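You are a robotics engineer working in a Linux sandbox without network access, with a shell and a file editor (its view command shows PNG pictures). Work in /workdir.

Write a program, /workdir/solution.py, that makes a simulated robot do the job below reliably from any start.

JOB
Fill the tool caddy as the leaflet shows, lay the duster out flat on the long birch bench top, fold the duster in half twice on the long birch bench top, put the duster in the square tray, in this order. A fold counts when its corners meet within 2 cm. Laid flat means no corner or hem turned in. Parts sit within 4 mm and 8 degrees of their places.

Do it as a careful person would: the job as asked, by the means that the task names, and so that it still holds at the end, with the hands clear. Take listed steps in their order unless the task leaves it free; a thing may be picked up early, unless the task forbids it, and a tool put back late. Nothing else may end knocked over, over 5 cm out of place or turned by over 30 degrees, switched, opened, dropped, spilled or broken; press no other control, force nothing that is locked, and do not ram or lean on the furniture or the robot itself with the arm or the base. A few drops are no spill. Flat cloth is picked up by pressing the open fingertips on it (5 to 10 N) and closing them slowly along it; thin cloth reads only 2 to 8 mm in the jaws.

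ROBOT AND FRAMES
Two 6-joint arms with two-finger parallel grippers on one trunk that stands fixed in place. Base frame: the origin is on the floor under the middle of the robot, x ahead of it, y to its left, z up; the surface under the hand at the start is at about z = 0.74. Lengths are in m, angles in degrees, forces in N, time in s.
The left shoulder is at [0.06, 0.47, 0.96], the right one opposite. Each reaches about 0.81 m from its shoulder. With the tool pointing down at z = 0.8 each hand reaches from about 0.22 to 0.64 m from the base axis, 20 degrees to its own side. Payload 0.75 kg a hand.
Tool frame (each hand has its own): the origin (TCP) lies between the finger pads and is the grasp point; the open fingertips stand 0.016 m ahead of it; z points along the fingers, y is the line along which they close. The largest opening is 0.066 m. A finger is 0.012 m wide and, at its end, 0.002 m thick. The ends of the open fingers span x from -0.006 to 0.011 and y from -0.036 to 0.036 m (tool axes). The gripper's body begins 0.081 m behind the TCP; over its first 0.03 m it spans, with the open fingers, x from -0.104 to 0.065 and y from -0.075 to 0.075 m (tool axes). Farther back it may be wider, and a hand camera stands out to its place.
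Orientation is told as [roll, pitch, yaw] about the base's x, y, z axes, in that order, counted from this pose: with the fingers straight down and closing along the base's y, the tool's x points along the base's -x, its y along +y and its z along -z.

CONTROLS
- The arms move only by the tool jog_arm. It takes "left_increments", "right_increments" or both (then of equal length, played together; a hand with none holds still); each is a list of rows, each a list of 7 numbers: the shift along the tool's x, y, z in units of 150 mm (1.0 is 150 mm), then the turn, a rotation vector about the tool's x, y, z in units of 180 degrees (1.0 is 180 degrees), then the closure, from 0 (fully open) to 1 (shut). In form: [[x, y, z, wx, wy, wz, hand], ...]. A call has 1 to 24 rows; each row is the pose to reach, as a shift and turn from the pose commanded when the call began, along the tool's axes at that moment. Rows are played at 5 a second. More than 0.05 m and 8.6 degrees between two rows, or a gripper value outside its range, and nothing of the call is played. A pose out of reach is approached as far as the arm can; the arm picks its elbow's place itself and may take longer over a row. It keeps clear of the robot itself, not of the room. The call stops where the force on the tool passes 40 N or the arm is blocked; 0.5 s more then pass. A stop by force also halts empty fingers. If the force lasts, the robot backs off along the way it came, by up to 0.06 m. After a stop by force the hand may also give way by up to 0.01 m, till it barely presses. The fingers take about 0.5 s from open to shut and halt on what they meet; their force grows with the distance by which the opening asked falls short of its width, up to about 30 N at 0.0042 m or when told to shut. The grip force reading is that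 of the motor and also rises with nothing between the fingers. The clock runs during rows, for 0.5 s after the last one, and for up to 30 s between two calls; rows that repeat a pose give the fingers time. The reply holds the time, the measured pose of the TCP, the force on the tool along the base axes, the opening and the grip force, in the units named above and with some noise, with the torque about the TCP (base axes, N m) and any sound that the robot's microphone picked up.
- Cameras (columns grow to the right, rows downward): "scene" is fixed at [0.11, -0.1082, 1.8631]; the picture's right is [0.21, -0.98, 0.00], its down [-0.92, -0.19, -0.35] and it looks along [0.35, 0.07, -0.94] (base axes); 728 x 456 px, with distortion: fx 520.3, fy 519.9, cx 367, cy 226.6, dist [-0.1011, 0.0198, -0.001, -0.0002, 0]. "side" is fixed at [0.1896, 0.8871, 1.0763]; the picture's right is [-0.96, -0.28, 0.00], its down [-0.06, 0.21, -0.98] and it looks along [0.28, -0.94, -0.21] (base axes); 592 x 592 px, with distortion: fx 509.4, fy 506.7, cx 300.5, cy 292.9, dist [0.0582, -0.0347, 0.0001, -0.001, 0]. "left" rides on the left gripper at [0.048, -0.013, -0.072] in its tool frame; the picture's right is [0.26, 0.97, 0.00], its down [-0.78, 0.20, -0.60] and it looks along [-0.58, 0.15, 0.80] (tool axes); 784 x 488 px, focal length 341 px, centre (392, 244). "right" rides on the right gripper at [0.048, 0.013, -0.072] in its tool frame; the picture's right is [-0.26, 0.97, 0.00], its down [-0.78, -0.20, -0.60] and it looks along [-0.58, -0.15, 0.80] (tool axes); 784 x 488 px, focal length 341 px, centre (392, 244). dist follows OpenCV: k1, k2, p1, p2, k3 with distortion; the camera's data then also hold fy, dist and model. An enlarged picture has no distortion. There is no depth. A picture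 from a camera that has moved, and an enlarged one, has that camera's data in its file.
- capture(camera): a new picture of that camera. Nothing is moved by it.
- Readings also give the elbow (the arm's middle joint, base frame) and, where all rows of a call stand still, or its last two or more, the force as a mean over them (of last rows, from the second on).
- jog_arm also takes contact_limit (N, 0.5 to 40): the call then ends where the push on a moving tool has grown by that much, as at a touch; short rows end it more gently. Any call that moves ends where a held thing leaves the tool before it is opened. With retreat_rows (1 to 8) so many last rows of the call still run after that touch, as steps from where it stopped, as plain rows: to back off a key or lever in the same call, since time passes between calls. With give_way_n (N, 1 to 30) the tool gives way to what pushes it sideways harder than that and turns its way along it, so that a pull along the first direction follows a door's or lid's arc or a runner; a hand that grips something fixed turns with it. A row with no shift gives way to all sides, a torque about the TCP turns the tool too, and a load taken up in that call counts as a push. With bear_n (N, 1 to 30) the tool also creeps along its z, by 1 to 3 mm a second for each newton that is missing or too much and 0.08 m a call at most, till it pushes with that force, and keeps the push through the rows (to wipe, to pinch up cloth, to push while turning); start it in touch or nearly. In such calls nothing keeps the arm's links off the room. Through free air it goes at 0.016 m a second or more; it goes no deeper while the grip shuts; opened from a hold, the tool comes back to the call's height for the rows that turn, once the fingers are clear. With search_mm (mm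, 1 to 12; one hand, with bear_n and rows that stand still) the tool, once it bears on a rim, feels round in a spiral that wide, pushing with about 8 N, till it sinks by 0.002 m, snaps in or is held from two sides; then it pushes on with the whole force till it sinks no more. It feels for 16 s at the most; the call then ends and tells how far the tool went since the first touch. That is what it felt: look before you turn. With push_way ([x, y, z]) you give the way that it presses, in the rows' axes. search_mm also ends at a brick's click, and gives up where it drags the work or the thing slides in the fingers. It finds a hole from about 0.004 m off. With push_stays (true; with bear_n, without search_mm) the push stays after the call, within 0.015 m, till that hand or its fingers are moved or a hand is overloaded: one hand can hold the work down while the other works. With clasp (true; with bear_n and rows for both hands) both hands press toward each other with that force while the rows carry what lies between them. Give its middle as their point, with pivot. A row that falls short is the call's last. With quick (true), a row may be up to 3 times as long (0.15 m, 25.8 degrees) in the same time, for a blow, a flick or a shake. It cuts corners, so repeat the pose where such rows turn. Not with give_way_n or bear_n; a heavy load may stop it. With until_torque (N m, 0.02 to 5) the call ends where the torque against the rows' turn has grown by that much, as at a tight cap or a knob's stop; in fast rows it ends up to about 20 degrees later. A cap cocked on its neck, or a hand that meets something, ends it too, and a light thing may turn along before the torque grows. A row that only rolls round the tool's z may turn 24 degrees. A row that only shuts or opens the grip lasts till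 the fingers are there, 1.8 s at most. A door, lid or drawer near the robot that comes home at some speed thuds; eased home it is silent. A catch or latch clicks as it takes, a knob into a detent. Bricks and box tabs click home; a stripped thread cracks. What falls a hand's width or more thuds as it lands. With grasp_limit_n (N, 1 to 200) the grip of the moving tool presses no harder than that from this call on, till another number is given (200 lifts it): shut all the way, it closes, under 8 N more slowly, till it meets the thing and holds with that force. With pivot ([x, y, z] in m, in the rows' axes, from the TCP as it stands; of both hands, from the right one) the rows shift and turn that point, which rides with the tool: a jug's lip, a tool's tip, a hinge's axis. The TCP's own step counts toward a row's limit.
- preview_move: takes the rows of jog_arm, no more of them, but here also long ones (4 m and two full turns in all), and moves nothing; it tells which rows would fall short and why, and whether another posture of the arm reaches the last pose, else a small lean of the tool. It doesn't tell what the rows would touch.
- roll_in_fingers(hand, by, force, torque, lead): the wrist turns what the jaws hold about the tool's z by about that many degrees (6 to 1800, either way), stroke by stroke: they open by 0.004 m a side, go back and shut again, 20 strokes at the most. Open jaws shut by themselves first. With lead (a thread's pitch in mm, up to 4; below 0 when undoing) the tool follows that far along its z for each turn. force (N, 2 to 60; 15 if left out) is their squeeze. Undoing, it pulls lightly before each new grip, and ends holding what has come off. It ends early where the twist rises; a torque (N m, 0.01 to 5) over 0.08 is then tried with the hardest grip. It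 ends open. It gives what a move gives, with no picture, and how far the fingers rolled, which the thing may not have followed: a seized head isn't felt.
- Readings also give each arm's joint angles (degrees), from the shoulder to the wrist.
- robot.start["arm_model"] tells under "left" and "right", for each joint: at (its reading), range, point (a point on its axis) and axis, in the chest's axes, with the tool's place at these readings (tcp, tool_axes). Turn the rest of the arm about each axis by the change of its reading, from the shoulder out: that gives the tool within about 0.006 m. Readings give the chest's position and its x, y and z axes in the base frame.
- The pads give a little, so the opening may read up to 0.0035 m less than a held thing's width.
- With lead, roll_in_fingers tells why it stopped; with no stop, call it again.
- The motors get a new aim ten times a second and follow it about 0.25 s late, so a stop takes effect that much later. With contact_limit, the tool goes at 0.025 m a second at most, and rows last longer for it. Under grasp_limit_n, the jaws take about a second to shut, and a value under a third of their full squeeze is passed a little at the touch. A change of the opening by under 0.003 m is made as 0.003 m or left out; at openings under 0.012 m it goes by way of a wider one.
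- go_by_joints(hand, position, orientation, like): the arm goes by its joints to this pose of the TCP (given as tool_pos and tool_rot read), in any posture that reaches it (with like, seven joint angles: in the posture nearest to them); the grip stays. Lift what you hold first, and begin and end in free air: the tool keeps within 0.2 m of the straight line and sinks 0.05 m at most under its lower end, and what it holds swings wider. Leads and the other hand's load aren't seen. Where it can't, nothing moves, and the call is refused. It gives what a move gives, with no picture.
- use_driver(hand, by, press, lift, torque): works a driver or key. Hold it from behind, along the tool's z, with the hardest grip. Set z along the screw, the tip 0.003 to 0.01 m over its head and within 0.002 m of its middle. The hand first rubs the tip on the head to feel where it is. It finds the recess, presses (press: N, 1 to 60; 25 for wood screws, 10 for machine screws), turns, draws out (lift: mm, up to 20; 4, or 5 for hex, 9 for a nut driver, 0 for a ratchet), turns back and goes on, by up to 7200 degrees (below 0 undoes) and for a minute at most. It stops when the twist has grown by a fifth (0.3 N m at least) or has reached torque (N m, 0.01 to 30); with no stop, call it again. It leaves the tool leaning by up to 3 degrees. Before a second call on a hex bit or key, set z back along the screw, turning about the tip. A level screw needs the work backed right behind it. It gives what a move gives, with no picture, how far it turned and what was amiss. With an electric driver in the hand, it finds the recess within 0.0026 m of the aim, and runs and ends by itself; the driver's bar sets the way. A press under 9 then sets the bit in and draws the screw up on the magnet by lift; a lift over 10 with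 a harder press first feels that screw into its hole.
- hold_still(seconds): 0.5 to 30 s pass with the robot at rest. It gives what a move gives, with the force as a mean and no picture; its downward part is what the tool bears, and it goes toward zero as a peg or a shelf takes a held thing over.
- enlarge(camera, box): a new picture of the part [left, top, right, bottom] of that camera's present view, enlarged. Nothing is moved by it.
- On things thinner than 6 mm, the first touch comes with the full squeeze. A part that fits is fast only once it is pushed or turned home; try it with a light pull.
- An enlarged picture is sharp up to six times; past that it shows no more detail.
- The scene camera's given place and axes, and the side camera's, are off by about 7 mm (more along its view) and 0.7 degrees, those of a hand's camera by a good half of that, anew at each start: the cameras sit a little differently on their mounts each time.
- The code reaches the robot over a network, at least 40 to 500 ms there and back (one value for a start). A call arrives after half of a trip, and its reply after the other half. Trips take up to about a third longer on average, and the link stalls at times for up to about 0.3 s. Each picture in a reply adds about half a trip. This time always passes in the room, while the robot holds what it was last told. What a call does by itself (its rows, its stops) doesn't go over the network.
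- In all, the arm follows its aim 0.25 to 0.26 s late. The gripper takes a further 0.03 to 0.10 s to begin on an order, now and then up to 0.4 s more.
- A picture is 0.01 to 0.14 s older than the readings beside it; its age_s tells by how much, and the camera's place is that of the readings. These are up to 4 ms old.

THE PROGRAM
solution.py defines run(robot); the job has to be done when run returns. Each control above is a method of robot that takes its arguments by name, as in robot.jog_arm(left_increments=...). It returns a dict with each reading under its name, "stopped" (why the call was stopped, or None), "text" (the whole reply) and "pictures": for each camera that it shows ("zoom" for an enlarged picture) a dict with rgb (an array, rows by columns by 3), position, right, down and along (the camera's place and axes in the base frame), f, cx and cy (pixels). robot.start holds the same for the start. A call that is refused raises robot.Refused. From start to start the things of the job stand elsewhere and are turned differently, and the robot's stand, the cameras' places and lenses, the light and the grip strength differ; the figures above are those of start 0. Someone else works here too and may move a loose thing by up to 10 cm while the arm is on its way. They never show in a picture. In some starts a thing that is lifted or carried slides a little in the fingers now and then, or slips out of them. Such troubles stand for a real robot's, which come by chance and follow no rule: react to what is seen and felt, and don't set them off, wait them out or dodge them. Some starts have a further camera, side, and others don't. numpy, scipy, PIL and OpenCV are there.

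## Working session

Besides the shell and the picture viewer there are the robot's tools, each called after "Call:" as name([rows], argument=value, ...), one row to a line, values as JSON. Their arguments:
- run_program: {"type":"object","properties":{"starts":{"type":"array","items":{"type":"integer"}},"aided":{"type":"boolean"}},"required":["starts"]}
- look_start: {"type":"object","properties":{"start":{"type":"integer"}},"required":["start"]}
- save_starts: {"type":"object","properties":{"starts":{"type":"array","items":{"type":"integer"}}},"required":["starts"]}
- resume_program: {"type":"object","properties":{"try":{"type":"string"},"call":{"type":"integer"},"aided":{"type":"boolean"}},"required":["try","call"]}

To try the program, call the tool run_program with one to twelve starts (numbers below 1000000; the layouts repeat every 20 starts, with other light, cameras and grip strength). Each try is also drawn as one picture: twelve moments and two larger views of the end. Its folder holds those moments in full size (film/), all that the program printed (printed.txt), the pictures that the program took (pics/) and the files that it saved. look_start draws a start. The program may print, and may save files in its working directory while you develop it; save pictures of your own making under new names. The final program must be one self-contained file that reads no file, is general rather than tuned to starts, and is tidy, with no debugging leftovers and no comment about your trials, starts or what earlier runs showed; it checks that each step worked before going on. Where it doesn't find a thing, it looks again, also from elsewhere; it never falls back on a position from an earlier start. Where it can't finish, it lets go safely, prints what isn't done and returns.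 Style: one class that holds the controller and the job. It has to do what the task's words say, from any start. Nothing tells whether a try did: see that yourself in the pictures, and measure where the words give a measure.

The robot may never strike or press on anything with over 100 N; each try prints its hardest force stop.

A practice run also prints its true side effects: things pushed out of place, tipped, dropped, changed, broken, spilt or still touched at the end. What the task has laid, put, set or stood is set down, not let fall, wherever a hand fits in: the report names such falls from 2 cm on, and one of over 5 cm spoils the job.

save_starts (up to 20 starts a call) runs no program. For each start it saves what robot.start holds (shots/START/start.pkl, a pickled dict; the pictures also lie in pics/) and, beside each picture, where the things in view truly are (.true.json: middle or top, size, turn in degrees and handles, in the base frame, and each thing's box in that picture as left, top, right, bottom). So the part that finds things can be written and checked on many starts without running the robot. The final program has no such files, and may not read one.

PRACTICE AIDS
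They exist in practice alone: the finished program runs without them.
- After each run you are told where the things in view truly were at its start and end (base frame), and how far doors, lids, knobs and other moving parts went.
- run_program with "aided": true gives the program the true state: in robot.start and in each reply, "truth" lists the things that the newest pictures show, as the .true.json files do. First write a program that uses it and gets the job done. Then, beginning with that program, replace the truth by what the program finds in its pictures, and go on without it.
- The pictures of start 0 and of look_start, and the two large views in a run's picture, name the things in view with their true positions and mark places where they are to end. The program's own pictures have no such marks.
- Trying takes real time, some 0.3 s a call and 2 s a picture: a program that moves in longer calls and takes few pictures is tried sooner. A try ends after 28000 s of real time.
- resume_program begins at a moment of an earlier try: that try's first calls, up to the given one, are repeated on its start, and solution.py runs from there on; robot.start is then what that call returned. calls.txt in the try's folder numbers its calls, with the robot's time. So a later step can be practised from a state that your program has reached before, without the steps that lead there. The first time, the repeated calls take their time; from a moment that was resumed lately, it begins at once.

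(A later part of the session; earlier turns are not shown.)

```bash
cd /workdir && ls && wc -l parts/*.py && cat parts/00_head.py
```

```text
an1.py
an2.py
an3.py
brief.py
build.py
cl.py
dev
grid.py
jl.py
mont.py
parts
pics
pnp.pkl
rows.py
runs
shots
solution.py
start0
strip.py
t1.py
t2.py
t3.py
t4.py
t5.py
t6.py
t7.py
t8.py
t9.py
tile.py
tips.py
v
  223 parts/00_head.py
  273 parts/10_motion.py
  246 parts/20_camera.py
  105 parts/30_parts.py
  186 parts/40_caddy.py
  297 parts/50_cloth_moves.py
  140 parts/60_flatten.py
   57 parts/70_fold.py
 1527 total
"""Fill the tool caddy, then flatten the duster, fold it twice and put it in the tray.

Lengths are in metres, angles in radians unless a name says otherwise, and poses are
4 x 4 matrices in the base frame.
"""
from collections import namedtuple
from itertools import permutations, product
from types import SimpleNamespace as Record

import cv2
import numpy as np
from scipy import ndimage
from scipy.optimize import least_squares
from scipy.spatial.transform import Rotation

# The robot.
HANDS = ("left", "right")
SIDE = {"left": -1.0, "right": 1.0}
DEGREE = np.pi / 180
UP = np.array([0.0, 0.0, 1.0])
FINGERS_DOWN = np.diag([-1.0, 1.0, -1.0])
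FLANGE = np.array([[0.0, 0.0, 1.0], [0.0, 1.0, 0.0], [-1.0, 0.0, 0.0]])
JOINT_LOW = DEGREE * np.array([-165, -95, 34, -100, 20, -168])
JOINT_HIGH = DEGREE * np.array([165, 64, 165, 100, 120, 168])
JOINT_PLAY = DEGREE * np.array([[-0.3, -0.75, -0.4, -0.14, -0.14, -0.14],
                                [0.3, 0.5, 0.3, 0.14, 0.14, 0.14]])
JOINT_GIVE = 0.42 * DEGREE
PARKED = DEGREE * np.array([80, -20, 115, 0, 85, 0])
STAND = (0.2, 0.85)
REACH = 0.768
FULL_OPENING = 0.066
FINGERTIP = 0.016
HAND_CAMERA = np.array([0.048, 0.0, -0.072])

# The bench and the things on it.
BENCH = 0.74
BOARD = np.array([0.30, 0.25, 0.009])
CADDY = np.array([0.092, 0.172, 0.034])
BOARD_TOP = BENCH + BOARD[2]
CADDY_TOP = BOARD_TOP + CADDY[2]
TRAY = np.array([0.23, 0.23, 0.025])
WOOD = np.array([0.28, -0.42])
GREY = np.array([-0.03, 0.05])
# The caddy's holes as the leaflet shows them from above, and the coloured rings round them.
HOLES = {
    "red tube": (0.023, -0.056), "blue tube": (0.023, 0.0), "black tube": (0.023, 0.056),
    "yellow tube": (-0.023, 0.056), "dropper": (-0.023, 0.0), "punch": (-0.023, -0.056),
}
RINGS = {
    "red tube": (0.01685, (0.90, 0.46)), "blue tube": (0.01685, (-0.96, 1.13)),
    "black tube": (0.01685, (-0.27, 0.46)), "yellow tube": (0.01685, (-0.07, -0.77)),
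    "punch": (0.01285, (-1.04, 0.31)),
}
# The parts, in the leaflet's order. Each is a profile of (height, half width, material up to there).
PARTS = {colour + " tube": [(0, 0.012, colour), (0.001, 0.013, colour), (0.032, 0.013, colour),
                            (0.049, 0.013, "white"), (0.067, 0.0133, colour), (0.068, 0.0124, colour),
                            (0.068, 0, colour)] for colour in ("red", "blue", "black", "yellow")}
PARTS["dropper"] = [(0, 0.0105, "cream"), (0.0015, 0.012, "cream"), (0.0505, 0.012, "cream"),
                    (0.052, 0.0105, "cream"), (0.052, 0.0075, "cream"), (0.0615, 0.0075, "white"),
                    (0.066, 0.0032, "white"), (0.08, 0.0016, "white"), (0.08, 0, "white")]
PARTS["punch"] = [(0, 0.0078, "teal"), (0.0012, 0.009, "teal"), (0.0505, 0.009, "teal"),
                  (0.0595, 0.004, "teal"), (0.0595, 0.002, "teal"), (0.084, 0.002, "steel"),
                  (0.084, 0, "steel")]
# Materials: their tint, how pale it may look, and the range of their brightness (see shades).
MATERIALS = {
    "red": (1.15, 0.05, 0.4, 3.8, 5.2), "blue": (-0.68, 0.72, 0.5, 4.0, 5.3),
    "yellow": (0.22, -1.22, 0.55, 4.0, 5.3), "teal": (-0.82, -0.03, 0.5, 4.0, 5.1),
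    "black": (0.02, 0.01, 0, 3.0, 4.2), "white": (0.02, -0.04, 0, 5.15, 6.0),
    "cream": (0.09, -0.34, 0.85, 4.6, 5.5), "steel": (0.01, -0.04, 0, 4.2, 5.1),
}
HOLE_DEPTH = 0.024
GRIP_HEIGHT = 0.05
DUSTER = 0.30
CORNERS = np.array([(-1, 1, 0), (-1, -1, 0), (1, -1, 0), (1, 1, 0)])

# A place to pinch cloth: the opening, the degrees that the pleat may be off, how sure it is to be a
# corner, and the slope by which the fingertip on that side is to stand lower than the other.
Grip = namedtuple("Grip", "point width leeway trust dip", defaults=(0.0, (0.0, 0.0, 0.0)))


def turn(vector):
    """The rotation matrix of a rotation vector."""
    return cv2.Rodrigues(np.array(vector, float))[0]


def turn_of(axes):
    """The rotation vector of a rotation matrix."""
    return Rotation.from_matrix(axes).as_rotvec()


def frame(position=(0, 0, 0), axes=np.eye(3)):
    pose = np.eye(4)
    pose[:3, :3], pose[:3, 3] = axes, position
    return pose


def nudge(six):
    """The pose made of a shift and a rotation vector."""
    return frame(six[:3], turn(six[3:]))


def difference(start, end):
    """The shift and rotation vector from one pose to another, in the axes of the first."""
    step = np.linalg.inv(start) @ end
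    return np.r_[step[:3, 3], turn_of(step[:3, :3])]


def carry(pose, points):
    return np.asarray(points) @ pose[:3, :3].T + pose[:3, 3]


def shifted(pose, shift):
    return frame(pose[:3, 3] + shift, pose[:3, :3])


def at_height(point, height):
    return np.array([point[0], point[1], height])


def pointing(yaw=0.0, lean=0.0, roll=0.0):
    """Tool axes with the fingers down, leaning toward the heading yaw."""
    return turn([0, 0, yaw]) @ turn([0, -lean, 0]) @ turn([roll, 0, 0]) @ FINGERS_DOWN


def length(vectors):
    return np.linalg.norm(vectors, axis=-1)


def unit(vectors):
    return vectors / np.maximum(length(vectors), 1e-12)[..., None]


def heading(vector):
    return np.arctan2(vector[1], vector[0])


def wrapped(angle):
    return (angle + np.pi) % (2 * np.pi) - np.pi


def spin(angle):
    return frame(axes=turn(angle * UP))


def circle(count):
    angles = np.arange(count) * 2 * np.pi / count
    return np.c_[np.cos(angles), np.sin(angles), np.zeros(count)]


def shades(rgb, blur=0.7):
    """Per pixel: log red over green, log blue over green, and log brightness."""
    logs = np.log(cv2.GaussianBlur(rgb.astype(np.float32), (0, 0), blur) + 10)
    red, green, blue = cv2.split(logs)
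    return cv2.merge([red - green, blue - green, (red + green + blue) / 3])


def likeness(colours, materials):
    """From 0 to 1, how well shades fit rows of the table of materials."""
    materials = np.asarray(materials)
    tint, bright = materials[..., :2], colours[..., 2]
    share = np.clip((colours[..., :2] * tint).sum(-1) / (tint ** 2).sum(-1), materials[..., 2], 1.15)
    hue = length(colours[..., :2] - share[..., None] * tint) / (0.11 + 0.08 * length(tint))
    light = (bright - np.clip(bright, materials[..., 3], materials[..., 4])) / 0.25
    return np.nan_to_num(np.exp(-(hue ** 2 + light ** 2) / 2))


def project(view, points, pose=None):
    """The pixels of points in a view, whose camera may be given another pose."""
    pose = view.pose if pose is None else pose
    local = (np.asarray(points) - pose[:3, 3]) @ pose[:3, :3]
    plane = local[..., :2] / np.maximum(local[..., 2:], 1e-3)
    if view.bend is not None:
        square = np.minimum((plane ** 2).sum(-1, keepdims=True), 2.0)
        plane = plane * (1 + view.bend[0] * square + view.bend[1] * square ** 2)
    return plane * view.focal + view.centre


def sample(image, pixels):
    """The image's values at pixels, NaN outside it."""
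    count = pixels.size // 2
    grid = np.resize(pixels.astype(np.float32), (count // 1000 + 1, 1000, 2))
    values = cv2.remap(image, grid, None, cv2.INTER_LINEAR, borderValue=(np.nan,) * 4)
    return values.reshape(-1, *image.shape[2:])[:count].reshape(pixels.shape[:-1] + image.shape[2:])


def ground(low, high, height, cell):
    """A grid of points on a level plane; rows go along x and columns along y."""
    x, y = np.meshgrid(np.arange(low[0], high[0], cell), np.arange(low[1], high[1], cell),
                       indexing="ij")
    return np.dstack([x, y, np.full_like(x, height)])


def annulus(inner, outer, cell):
    """A filter kernel that averages between two radii."""
    reach = int(0.026 / cell)
    radius = np.hypot(*np.mgrid[-reach:reach + 1, -reach:reach + 1]) * cell
    kernel = ((radius >= inner) & (radius <= outer)).astype(np.float32)
    return kernel / kernel.sum()


def mesh(profile):
    """The facets of a part, and each facet's four borders, which run anticlockwise round it."""
    rims = [(0, 0, profile[0][2])]
    for height, radius, material in profile:
        pieces = 1 + int((height - rims[-1][0]) / 0.007)
        rims += [(*rim, material) for rim in np.linspace(rims[-1][:2], (height, radius), pieces + 1)[1:]]
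    spokes = circle(24)
    square = np.minimum(1 / np.abs(spokes).max(1, keepdims=True), 1.34)
    corners = np.array([spokes * radius * (square if material == "cream" and radius > 0.01 else 1)
                        + height * UP for height, radius, material in rims])
    onward = np.roll(corners, -1, 1)
    starts = np.array([corners[:-1], onward[:-1], onward[1:], corners[1:]]).reshape(4, -1, 3)
    index = np.arange(starts.shape[1]).reshape(-1, 24)
    beyond = np.array([np.r_[index[:1], index[:-1]], np.roll(index, -1, 1),
                       np.r_[index[1:], index[-1:]], np.roll(index, 1, 1)]).ravel()
    middles, normals = starts.mean(0), np.cross(starts[2] - starts[0], starts[3] - starts[1])
    own = np.tile(index.ravel(), 4)
    materials = np.repeat([MATERIALS[material] for *_, material in rims[1:]], 24, 0)
    return Record(height=profile[-1][0], radius=profile[1][1], middles=middles, normals=normals,
                  own=own, beyond=beyond, materials=materials[own],
                  differ=(materials[own] != materials[beyond]).any(1),
                  convex=((middles[beyond] - middles[own]) * normals[own]).sum(1) < 1e-12,
                  ends=np.stack([starts, np.roll(starts, -1, 0)], 2).reshape(-1, 2, 3))
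```

```bash
cd /workdir && cat parts/50_cloth_moves.py
```

```text
    # ---- Seeing and handling cloth ----

    def choose_ground(self):
        """Fix the near left corner of the square between board and tray on which the duster is laid."""
        board, tray = (carry(pose, CORNERS * size / 2) for pose, size in ((self.board, BOARD), (self.tray, TRAY)))
        spare = board[:, 1].min() - tray[:, 1].max() - DUSTER
        self.origin = np.array([max(board[:, 0].min() - 0.01, STAND[0] + 0.09),
                                board[:, 1].min() - np.clip(spare / 2, 0.01, 0.025), BENCH])

    def spot(self, ahead, across, height=0.0):
        """A point over the duster's square, counted from its near left corner."""
        return self.origin + (ahead, -across, height)

    def see_cloth(self, middle=None, reach=0.3):
        """The duster's outline as seen from above, with its tips and its corners from the near left on."""
        self.park(*set(HANDS) - set(self.pleats))
        cell = 0.001
        middle = self.spot(0.19, 0.19) if middle is None else middle
        low, high = middle[:2] - reach, middle[:2] + reach
        view = self.look_down(low, high)
        grid = ground(low, high, BENCH + 0.003, cell)
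        colours = np.nan_to_num(sample(view.shades, project(view, grid)))
        blue = colours[..., 1]
        yellow = np.median(blue[(blue < -0.1) & (blue > -0.5)]) - blue
        labels, _ = ndimage.label(ndimage.binary_opening(yellow > 0.17, iterations=2))
        mask = ndimage.binary_fill_holes(labels == np.bincount(labels[(labels > 0) & (yellow > 0.45)]).argmax())
        contour = max(cv2.findContours(np.uint8(mask), cv2.RETR_EXTERNAL, cv2.CHAIN_APPROX_NONE)[0],
                      key=len)[:, 0, ::-1]
        core = ndimage.binary_erosion(mask, iterations=4)
        cloth = Record(view=view, outline=grid[tuple(contour.T)], inside=grid[core], light=colours[core, 2],
                       middle=grid[mask].mean(0), share=mask.sum() * (cell / DUSTER) ** 2,
                       yaw=((cv2.minAreaRect(np.float32(contour))[2] + 45) % 90 - 45) * DEGREE)
        cover = cv2.filter2D(np.float32(mask), -1, annulus(0, 0.025, cell))[tuple(contour.T)]
        cover = ndimage.gaussian_filter1d(cover, 2, mode="wrap")
        peaks = (cover == ndimage.minimum_filter1d(cover, 41, mode="wrap")) & (cover < 0.45)
        cloth.tips = [self.describe_tip(cloth, index) for index in np.flatnonzero(peaks)]
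        self.find_corners(cloth)
        return cloth

    def describe_tip(self, cloth, index):
        """A point of the outline, the way into the cloth, and how much it looks like a bare corner."""
        point = cloth.outline[index]
        ways = [[unit(np.subtract(*cloth.outline.take(index + way * np.array(arc), 0, mode="wrap")))
                 for way in (-1, 1)] for arc in ((22, 4), (75, 25))]
        angle, broad = (np.degrees(np.arccos(np.clip(before @ after, -1, 1))) for before, after in ways)
        near = np.argsort(length(cloth.inside - point))[:400]
        square = max(np.exp(-((angle - 91) / 14) ** 2), 0.7 * np.exp(-((broad - 91) / 14) ** 2))
        return Record(point=point, index=index, angle=angle,
                      inward=unit(unit(cloth.inside[near].mean(0) - point) + sum(ways[0])),
                      trust=square * min(1.0, 0.04 / cloth.light[near].std()))

    def find_corners(self, cloth):
        """Where the duster's sides would meet, and how far its outline falls short of these corners."""
        axes = turn(cloth.yaw * UP)
        corners = []
        for signs in CORNERS:
            points = cloth.outline @ axes * signs
            near = length(points - points[points.sum(1).argmax()]) < 0.05
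            corners.append(at_height(axes @ (points[near].max(0) * signs), BENCH))
        cloth.corners = np.array(corners)
        cloth.gaps = length((cloth.outline - cloth.corners[:, None])[..., :2]).min(1)
        cloth.sides = length(np.roll(cloth.corners, -1, 0) - cloth.corners)

    def fingertip(self, hand):
        return carry(self.pose(hand), FINGERTIP * UP)

    def outward(self, hand, point):
        return heading(point - self.links[hand].shoulder)

    def plan_pinch(self, hand, grip, along, other=None, either_way=False):
        """A pinch of a pleat with about the heading `along`, clear of all else; None if there is no room."""
        outward, point = self.outward(hand, grip.point), at_height(grip.point, BENCH)
        options = [(abs(lean) + 0.03 * swerve ** 2 + 12 * (1 - np.cos(along + (swerve + flip) * DEGREE - outward))
                    + (0 if either_way else flip / 4), along + (swerve + flip) * DEGREE, lean * DEGREE)
                   for swerve, flip, lean in product(range(-grip.leeway, grip.leeway + 1, 15), (0, 180),
                                                     range(-35, 36, 7))]
        points = self.gripper(grip.width)
        for _, yaw, lean in sorted(options):
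            axes = pointing(yaw, lean)
            axes = turn(np.cross(UP, axes[:, 1]) * (axes[:, 1] @ grip.dip)) @ axes
            pose = frame(point - FINGERTIP * axes[:, 2], axes)
            if self.slack(hand, pose, shifted(pose, 0.05 * UP)) > 0.03:
                outside = carry(pose, points)
                if self.clearance(outside) > 0.002 and (
                        other is None or length(outside[:, None] - other.outside).min() > 0.04):
                    return Record(hand=hand, point=point, pose=pose, outside=outside, width=grip.width,
                                  trust=grip.trust, along=along, yaw=outward + wrapped(yaw - outward),
                                  tilt=np.zeros(3))
        return None

    def plan_pair(self, left, right):
        """Pinches for both hands with their pleats in line; None if there is no room."""
        along = heading(right.point - left.point)
        first = self.plan_pinch("left", left, along)
        second = first and self.plan_pinch("right", right, along, first)
        return second and (first, second)

    def tip_grip(self, tip):
        """A deep grip just inside a tip."""
        depth = min(0.0125 / np.sin(tip.angle * DEGREE / 2 + 0.01), 0.024) + 0.005 * min(self.misses, 2)
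        return Grip(tip.point + depth * tip.inward, 0.036, 75, tip.trust)

    def hem_grip(self, cloth, corner, toward, trust=0.0):
        """A shallow grip of the hem that runs from a corner toward a point."""
        along = unit(at_height(toward - corner, 0))
        inward = unit(np.cross(UP, along) * (np.cross(UP, along) @ (cloth.middle - corner)))
        point = cloth.outline[length(cloth.outline - corner - 0.016 * along + 0.006 * inward).argmin()]
        return Grip(point + (0.004 + 0.004 * min(self.misses, 2)) * inward, 0.028, 30, trust, -2 * DEGREE * inward)

    def pressing(self, hand, pose, force):
        """The joint angles to command so that the fingertips press straight down at a pose."""
        joints = self.inverse(hand, pose)
        sinks = np.array([carry(pose, FINGERTIP * UP)[2] - carry(self.forward(hand, joints + 0.001 * step),
                                                                 FINGERTIP * UP)[2] for step in np.eye(6)])
        return joints + JOINT_GIVE * force * sinks / 0.001

    def pinch(self, *plans):
        """Take the cloth with one or both hands, trying twice; tells whether all took it."""
        self.pleats, self.smoothed = {plan.hand: plan for plan in plans}, []
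        for plan in plans:
            self.closure[plan.hand] = 1 - plan.width / FULL_OPENING
        self.move({plan.hand: self.route(plan.hand, shifted(plan.pose, 0.05 * UP), 0.87) for plan in plans})
        self.gather(plans)
        if empty := [plan for plan in plans if not self.has_cloth(plan.hand)]:
            self.move({plan.hand: shifted(plan.pose, 0.035 * UP) for plan in empty}, stride=0.015)
            self.set_opening([plan.hand for plan in empty], empty[0].width + 0.006)
            self.gather(empty)
        taken = all(map(self.has_cloth, self.pleats))
        self.misses = 0 if taken else self.misses + 1
        return taken

    def gather(self, plans, force=4):
        """Press the open fingertips on the cloth and close them along it."""
        self.move({plan.hand: shifted(plan.pose, 0.012 * UP) for plan in plans}, stride=0.015)
        lows, courses, closings = {}, {}, {}
        for plan in plans:
            hand = plan.hand
            self.trim(hand, FINGERTIP * UP, plan.point, 0.0015, 2)
            lows[hand] = shifted(self.pose(hand), UP * (BENCH - self.fingertip(hand)[2]))
            touch, press = self.inverse(hand, lows[hand]), self.pressing(hand, lows[hand], force)
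            courses[hand] = [*np.linspace(self.joints(hand), touch, 3)[1:], *np.linspace(touch, press, 4),
                             *[press] * 12]
            closings[hand] = np.r_[[self.closure[hand]] * 8, np.linspace(self.closure[hand], 1, 9), 1]
        if self.play(courses, closings, grasp_limit_n=200):
            self.play({hand: course[-3:] for hand, course in courses.items()})
        self.move({hand: shifted(low, 0.006 * UP) for hand, low in lows.items()}, stride=0.005)
        for plan in plans:
            self.pinched(plan)

    def smooth(self, pin, outward):
        """Pin the cloth with one fingertip while the other one strokes it outward; tells if there was room."""
        hands = sorted(HANDS, key=lambda hand: length(pin - self.links[hand].shoulder))
        plans = (self.plan_pinch(hand, Grip(pin + outward * width / 2, width, leeway, 0.0, -2.5 * DEGREE * outward),
                                 heading(outward) + np.pi / 2, either_way=True)
                 for leeway, width, hand in product((15, 45), (0.066, 0.054), hands))
        plan = next(filter(None, plans), None)
        if not plan:
            return False
        hand, widths = plan.hand, np.linspace(0.004, plan.width, 10)
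        outward = plan.pose[:3, 1] * np.sign(plan.pose[:3, 1] @ outward)
        start = shifted(plan.pose, -at_height(outward, 0) * (plan.width - widths[0]) / 2)
        self.closure[hand] = 1 - widths[0] / FULL_OPENING
        self.move({hand: self.route(hand, shifted(start, 0.05 * UP), 0.85) + [shifted(start, 0.015 * UP)]})
        rows = [self.pressing(hand, shifted(start, outward * (width - widths[0]) / 2), 2) for width in widths]
        self.play({hand: [*np.linspace(self.joints(hand), rows[0], 6)[1:], *rows, rows[-1]]},
                  {hand: 1 - np.r_[[widths[0]] * 6, widths] / FULL_OPENING})
        self.move({hand: self.eased(hand, shifted(self.pose(hand), 0.05 * UP))}, stride=0.015)
        return True

    def has_cloth(self, hand):
        return 0.0005 < self.opening(hand) < 0.016

    def holding_pose(self, hand, point):
        """The tool pose with the fingertips at a point and the pleat about as wanted."""
        outward, pleat = self.outward(hand, point), self.pleats[hand]
        axes = turn(pleat.tilt) @ pointing(np.clip(pleat.yaw, outward - 2.3, outward + 2.3))
        return self.eased(hand, frame(point - FINGERTIP * axes[:, 2], axes), FINGERTIP, 0.06)

    def lead_cloth(self, paths, stride=0.025):
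        """Take fingertips through points; tells whether the hands still have the cloth."""
        paths = {hand: list(path) for hand, path in paths.items()}
        for _ in range(3):
            if not all(map(self.has_cloth, paths)):
                return False
            if not self.move({hand: [self.holding_pose(hand, point) for point in path]
                              for hand, path in paths.items()}, stride):
                break
            hand, path = next(iter(paths.items()))
            here = self.fingertip(hand)
            legs = [length(here - a) + length(here - b) - length(a - b) for a, b in zip(path, path[1:])]
            done = 1 + int(np.argmin(legs)) if legs and min(legs) < 0.01 else 0
            paths = {hand: path[done:] for hand, path in paths.items()}
        return all(map(self.has_cloth, paths))

    def let_go(self):
        """Open the hands that are at the cloth and lift them; what still hangs is laid down first."""
        holding = [hand for hand in self.pleats if self.has_cloth(hand)]
        if len(holding) == 1 and self.fingertip(holding[0])[2] > BENCH + 0.045:
            self.park(*set(self.pleats) - set(holding))
            height = self.fingertip(holding[0])[2] - BENCH
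            self.lead_cloth({holding[0]: [self.spot(0.2, 0.14, max(height, 0.15)), self.spot(0.04, 0.06, 0.012)]})
            self.pleats = {holding[0]: self.pleats[holding[0]]}
        if not self.misses:
            self.released = [Record(point=at_height(self.fingertip(hand), BENCH), trust=self.pleats[hand].trust)
                             for hand in holding]
        self.set_opening(self.pleats, 0.024, 3)
        self.move({hand: [self.eased(hand, shifted(self.pose(hand), height * UP)) for height in (0.012, 0.07)]
                   for hand in self.pleats})
        self.pleats = {}

    def drag_out(self, plan):
        """Let the duster hang from one tip and lay it out behind that tip."""
        if self.pinch(plan) and self.lead_cloth({"right": [self.fingertip("right") + 0.15 * UP]}):
            plan.yaw = wrapped(plan.yaw - plan.along - 50 * DEGREE) + 15 * DEGREE
            self.lead_cloth({"right": [self.spot(*point) for point in (
                (0.24, 0.28, 0.44), (0.42, 0.35, 0.44), (0.42, 0.33, 0.39),
                (0.3, 0.235, 0.3), (0.07, 0.075, 0.06), (0.02, 0.04, 0.012))]}, 0.031)
        self.let_go()

    def lead_pair(self, path, span, skew=0.0):
        """Take the hands, `span` apart and the right one `skew` ahead, through points (ahead, height)."""
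        return self.lead_cloth({hand: [self.spot(ahead + SIDE[hand] * skew / 2, (DUSTER + SIDE[hand] * span) / 2,
                                                 height) for ahead, height in path] for hand in HANDS})

    def hoist(self, left, right):
        """Lift the pinched duster clear of the bench and draw it taut; tells how far apart the hands are."""
        apart = self.fingertip("right") - self.fingertip("left")
        span = min(length(apart) - 0.01, 0.265)
        middle = (self.fingertip("right") + self.fingertip("left")) / 2
        swing = wrapped(-np.pi / 2 - heading(apart))
        steps = 1 + int(abs(swing) / 0.5)
        for step in range(steps + 1):
            centre = middle + step / steps * (self.spot(0.12, DUSTER / 2) - middle)
            centre[2] = BENCH + 0.14 + 0.2 * step / steps
            half = span / 2 * turn(swing * step / steps * UP) @ unit(at_height(apart, 0))
            for plan in (left, right):
                plan.yaw += swing / steps * (step > 0)
            self.lead_cloth({hand: [centre + SIDE[hand] * half] for hand in HANDS}, 0.031)
        for span in np.linspace(min(span + 0.012, 0.265), 0.266, 2 + int((0.255 - span) / 0.014)):
            self.lead_pair([(0.12, 0.34)], span)
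            apart = length(self.fingertip("left") - self.fingertip("right"))
            if span - apart > 0.007:
                return apart
        return span

    def hem_lengths(self, cloth):
        """How much of the duster lies beyond the left and the right grip, going by its far corners."""
        return np.array([DUSTER - length((corner - self.fingertip(hand)) @ turn(cloth.yaw * UP)[:, :1])
                         for hand, corner in zip(HANDS, cloth.corners[:1:-1])])

    def spread(self, left, right):
        """Hold the duster taut by two points and lay it down, square, by drawing it toward the robot."""
        if self.pinch(left, right):
            span = self.hoist(left, right)
            shoulder = self.links["left"].shoulder - self.origin
            far = min(0.36, self.board[0, 3] + 0.235 - self.origin[0],
                      shoulder[0] + np.sqrt(REACH ** 2 - (shoulder[1] + (DUSTER - span) / 2) ** 2))
            path, skew, end = [], 0.0, 0.02
            for _ in range(2):
                path += [(far - 0.06, 0.345), (far, 0.31), (far - 0.05, 0.255), (0.22, 0.195), (0.07, 0.05),
                         (0.04, 0.01)]
                if not self.lead_pair(path, span, skew):
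                    break
                cloth = self.see_cloth()
                hems = self.hem_lengths(cloth)
                self.say('hems', hems * 1000, round(cloth.yaw / DEGREE), round(span, 3))
                if cloth.sides[2] < 0.26 or cloth.sides[2] > 0.31 or hems.max() > 0.075:
                    break
                end = np.clip(hems.mean(), 0.02, 0.04)
                if path[0][1] < 0.3 or abs(hems[1] - hems[0]) < 0.012:
                    break
                path, skew = [(0.1, 0.2)], hems[1] - hems[0]
            self.lead_pair([(end, 0.01)], span, skew)
        self.let_go()

    def draw_near(self, span, goal, skew=0.0):
        """Lift the held hem until the far one has slid to `goal` ahead; gives the duster as it is seen then."""
        height = np.clip((0.26 - goal) / 0.7, 0.03, 0.14)
        for _ in range(4):
            if not self.lead_pair([(-0.01, height)], span, skew):
                return None
            cloth = self.see_cloth()
            spare = cloth.corners[3, 0] - self.origin[0] - goal
            if spare < 0.008:
                break
            height = min(height + 1.2 * spare, 0.19)
        return cloth

    def take_near_hem(self, plans):
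        """Pinch the near corners and hold them square; tells how far apart they are, or None."""
        if not self.pinch(*plans):
            return None
        apart = plans[1].point - plans[0].point
        for plan in plans:
            plan.yaw += wrapped(-np.pi / 2 - heading(apart))
        return min(length(apart), 0.268)
```

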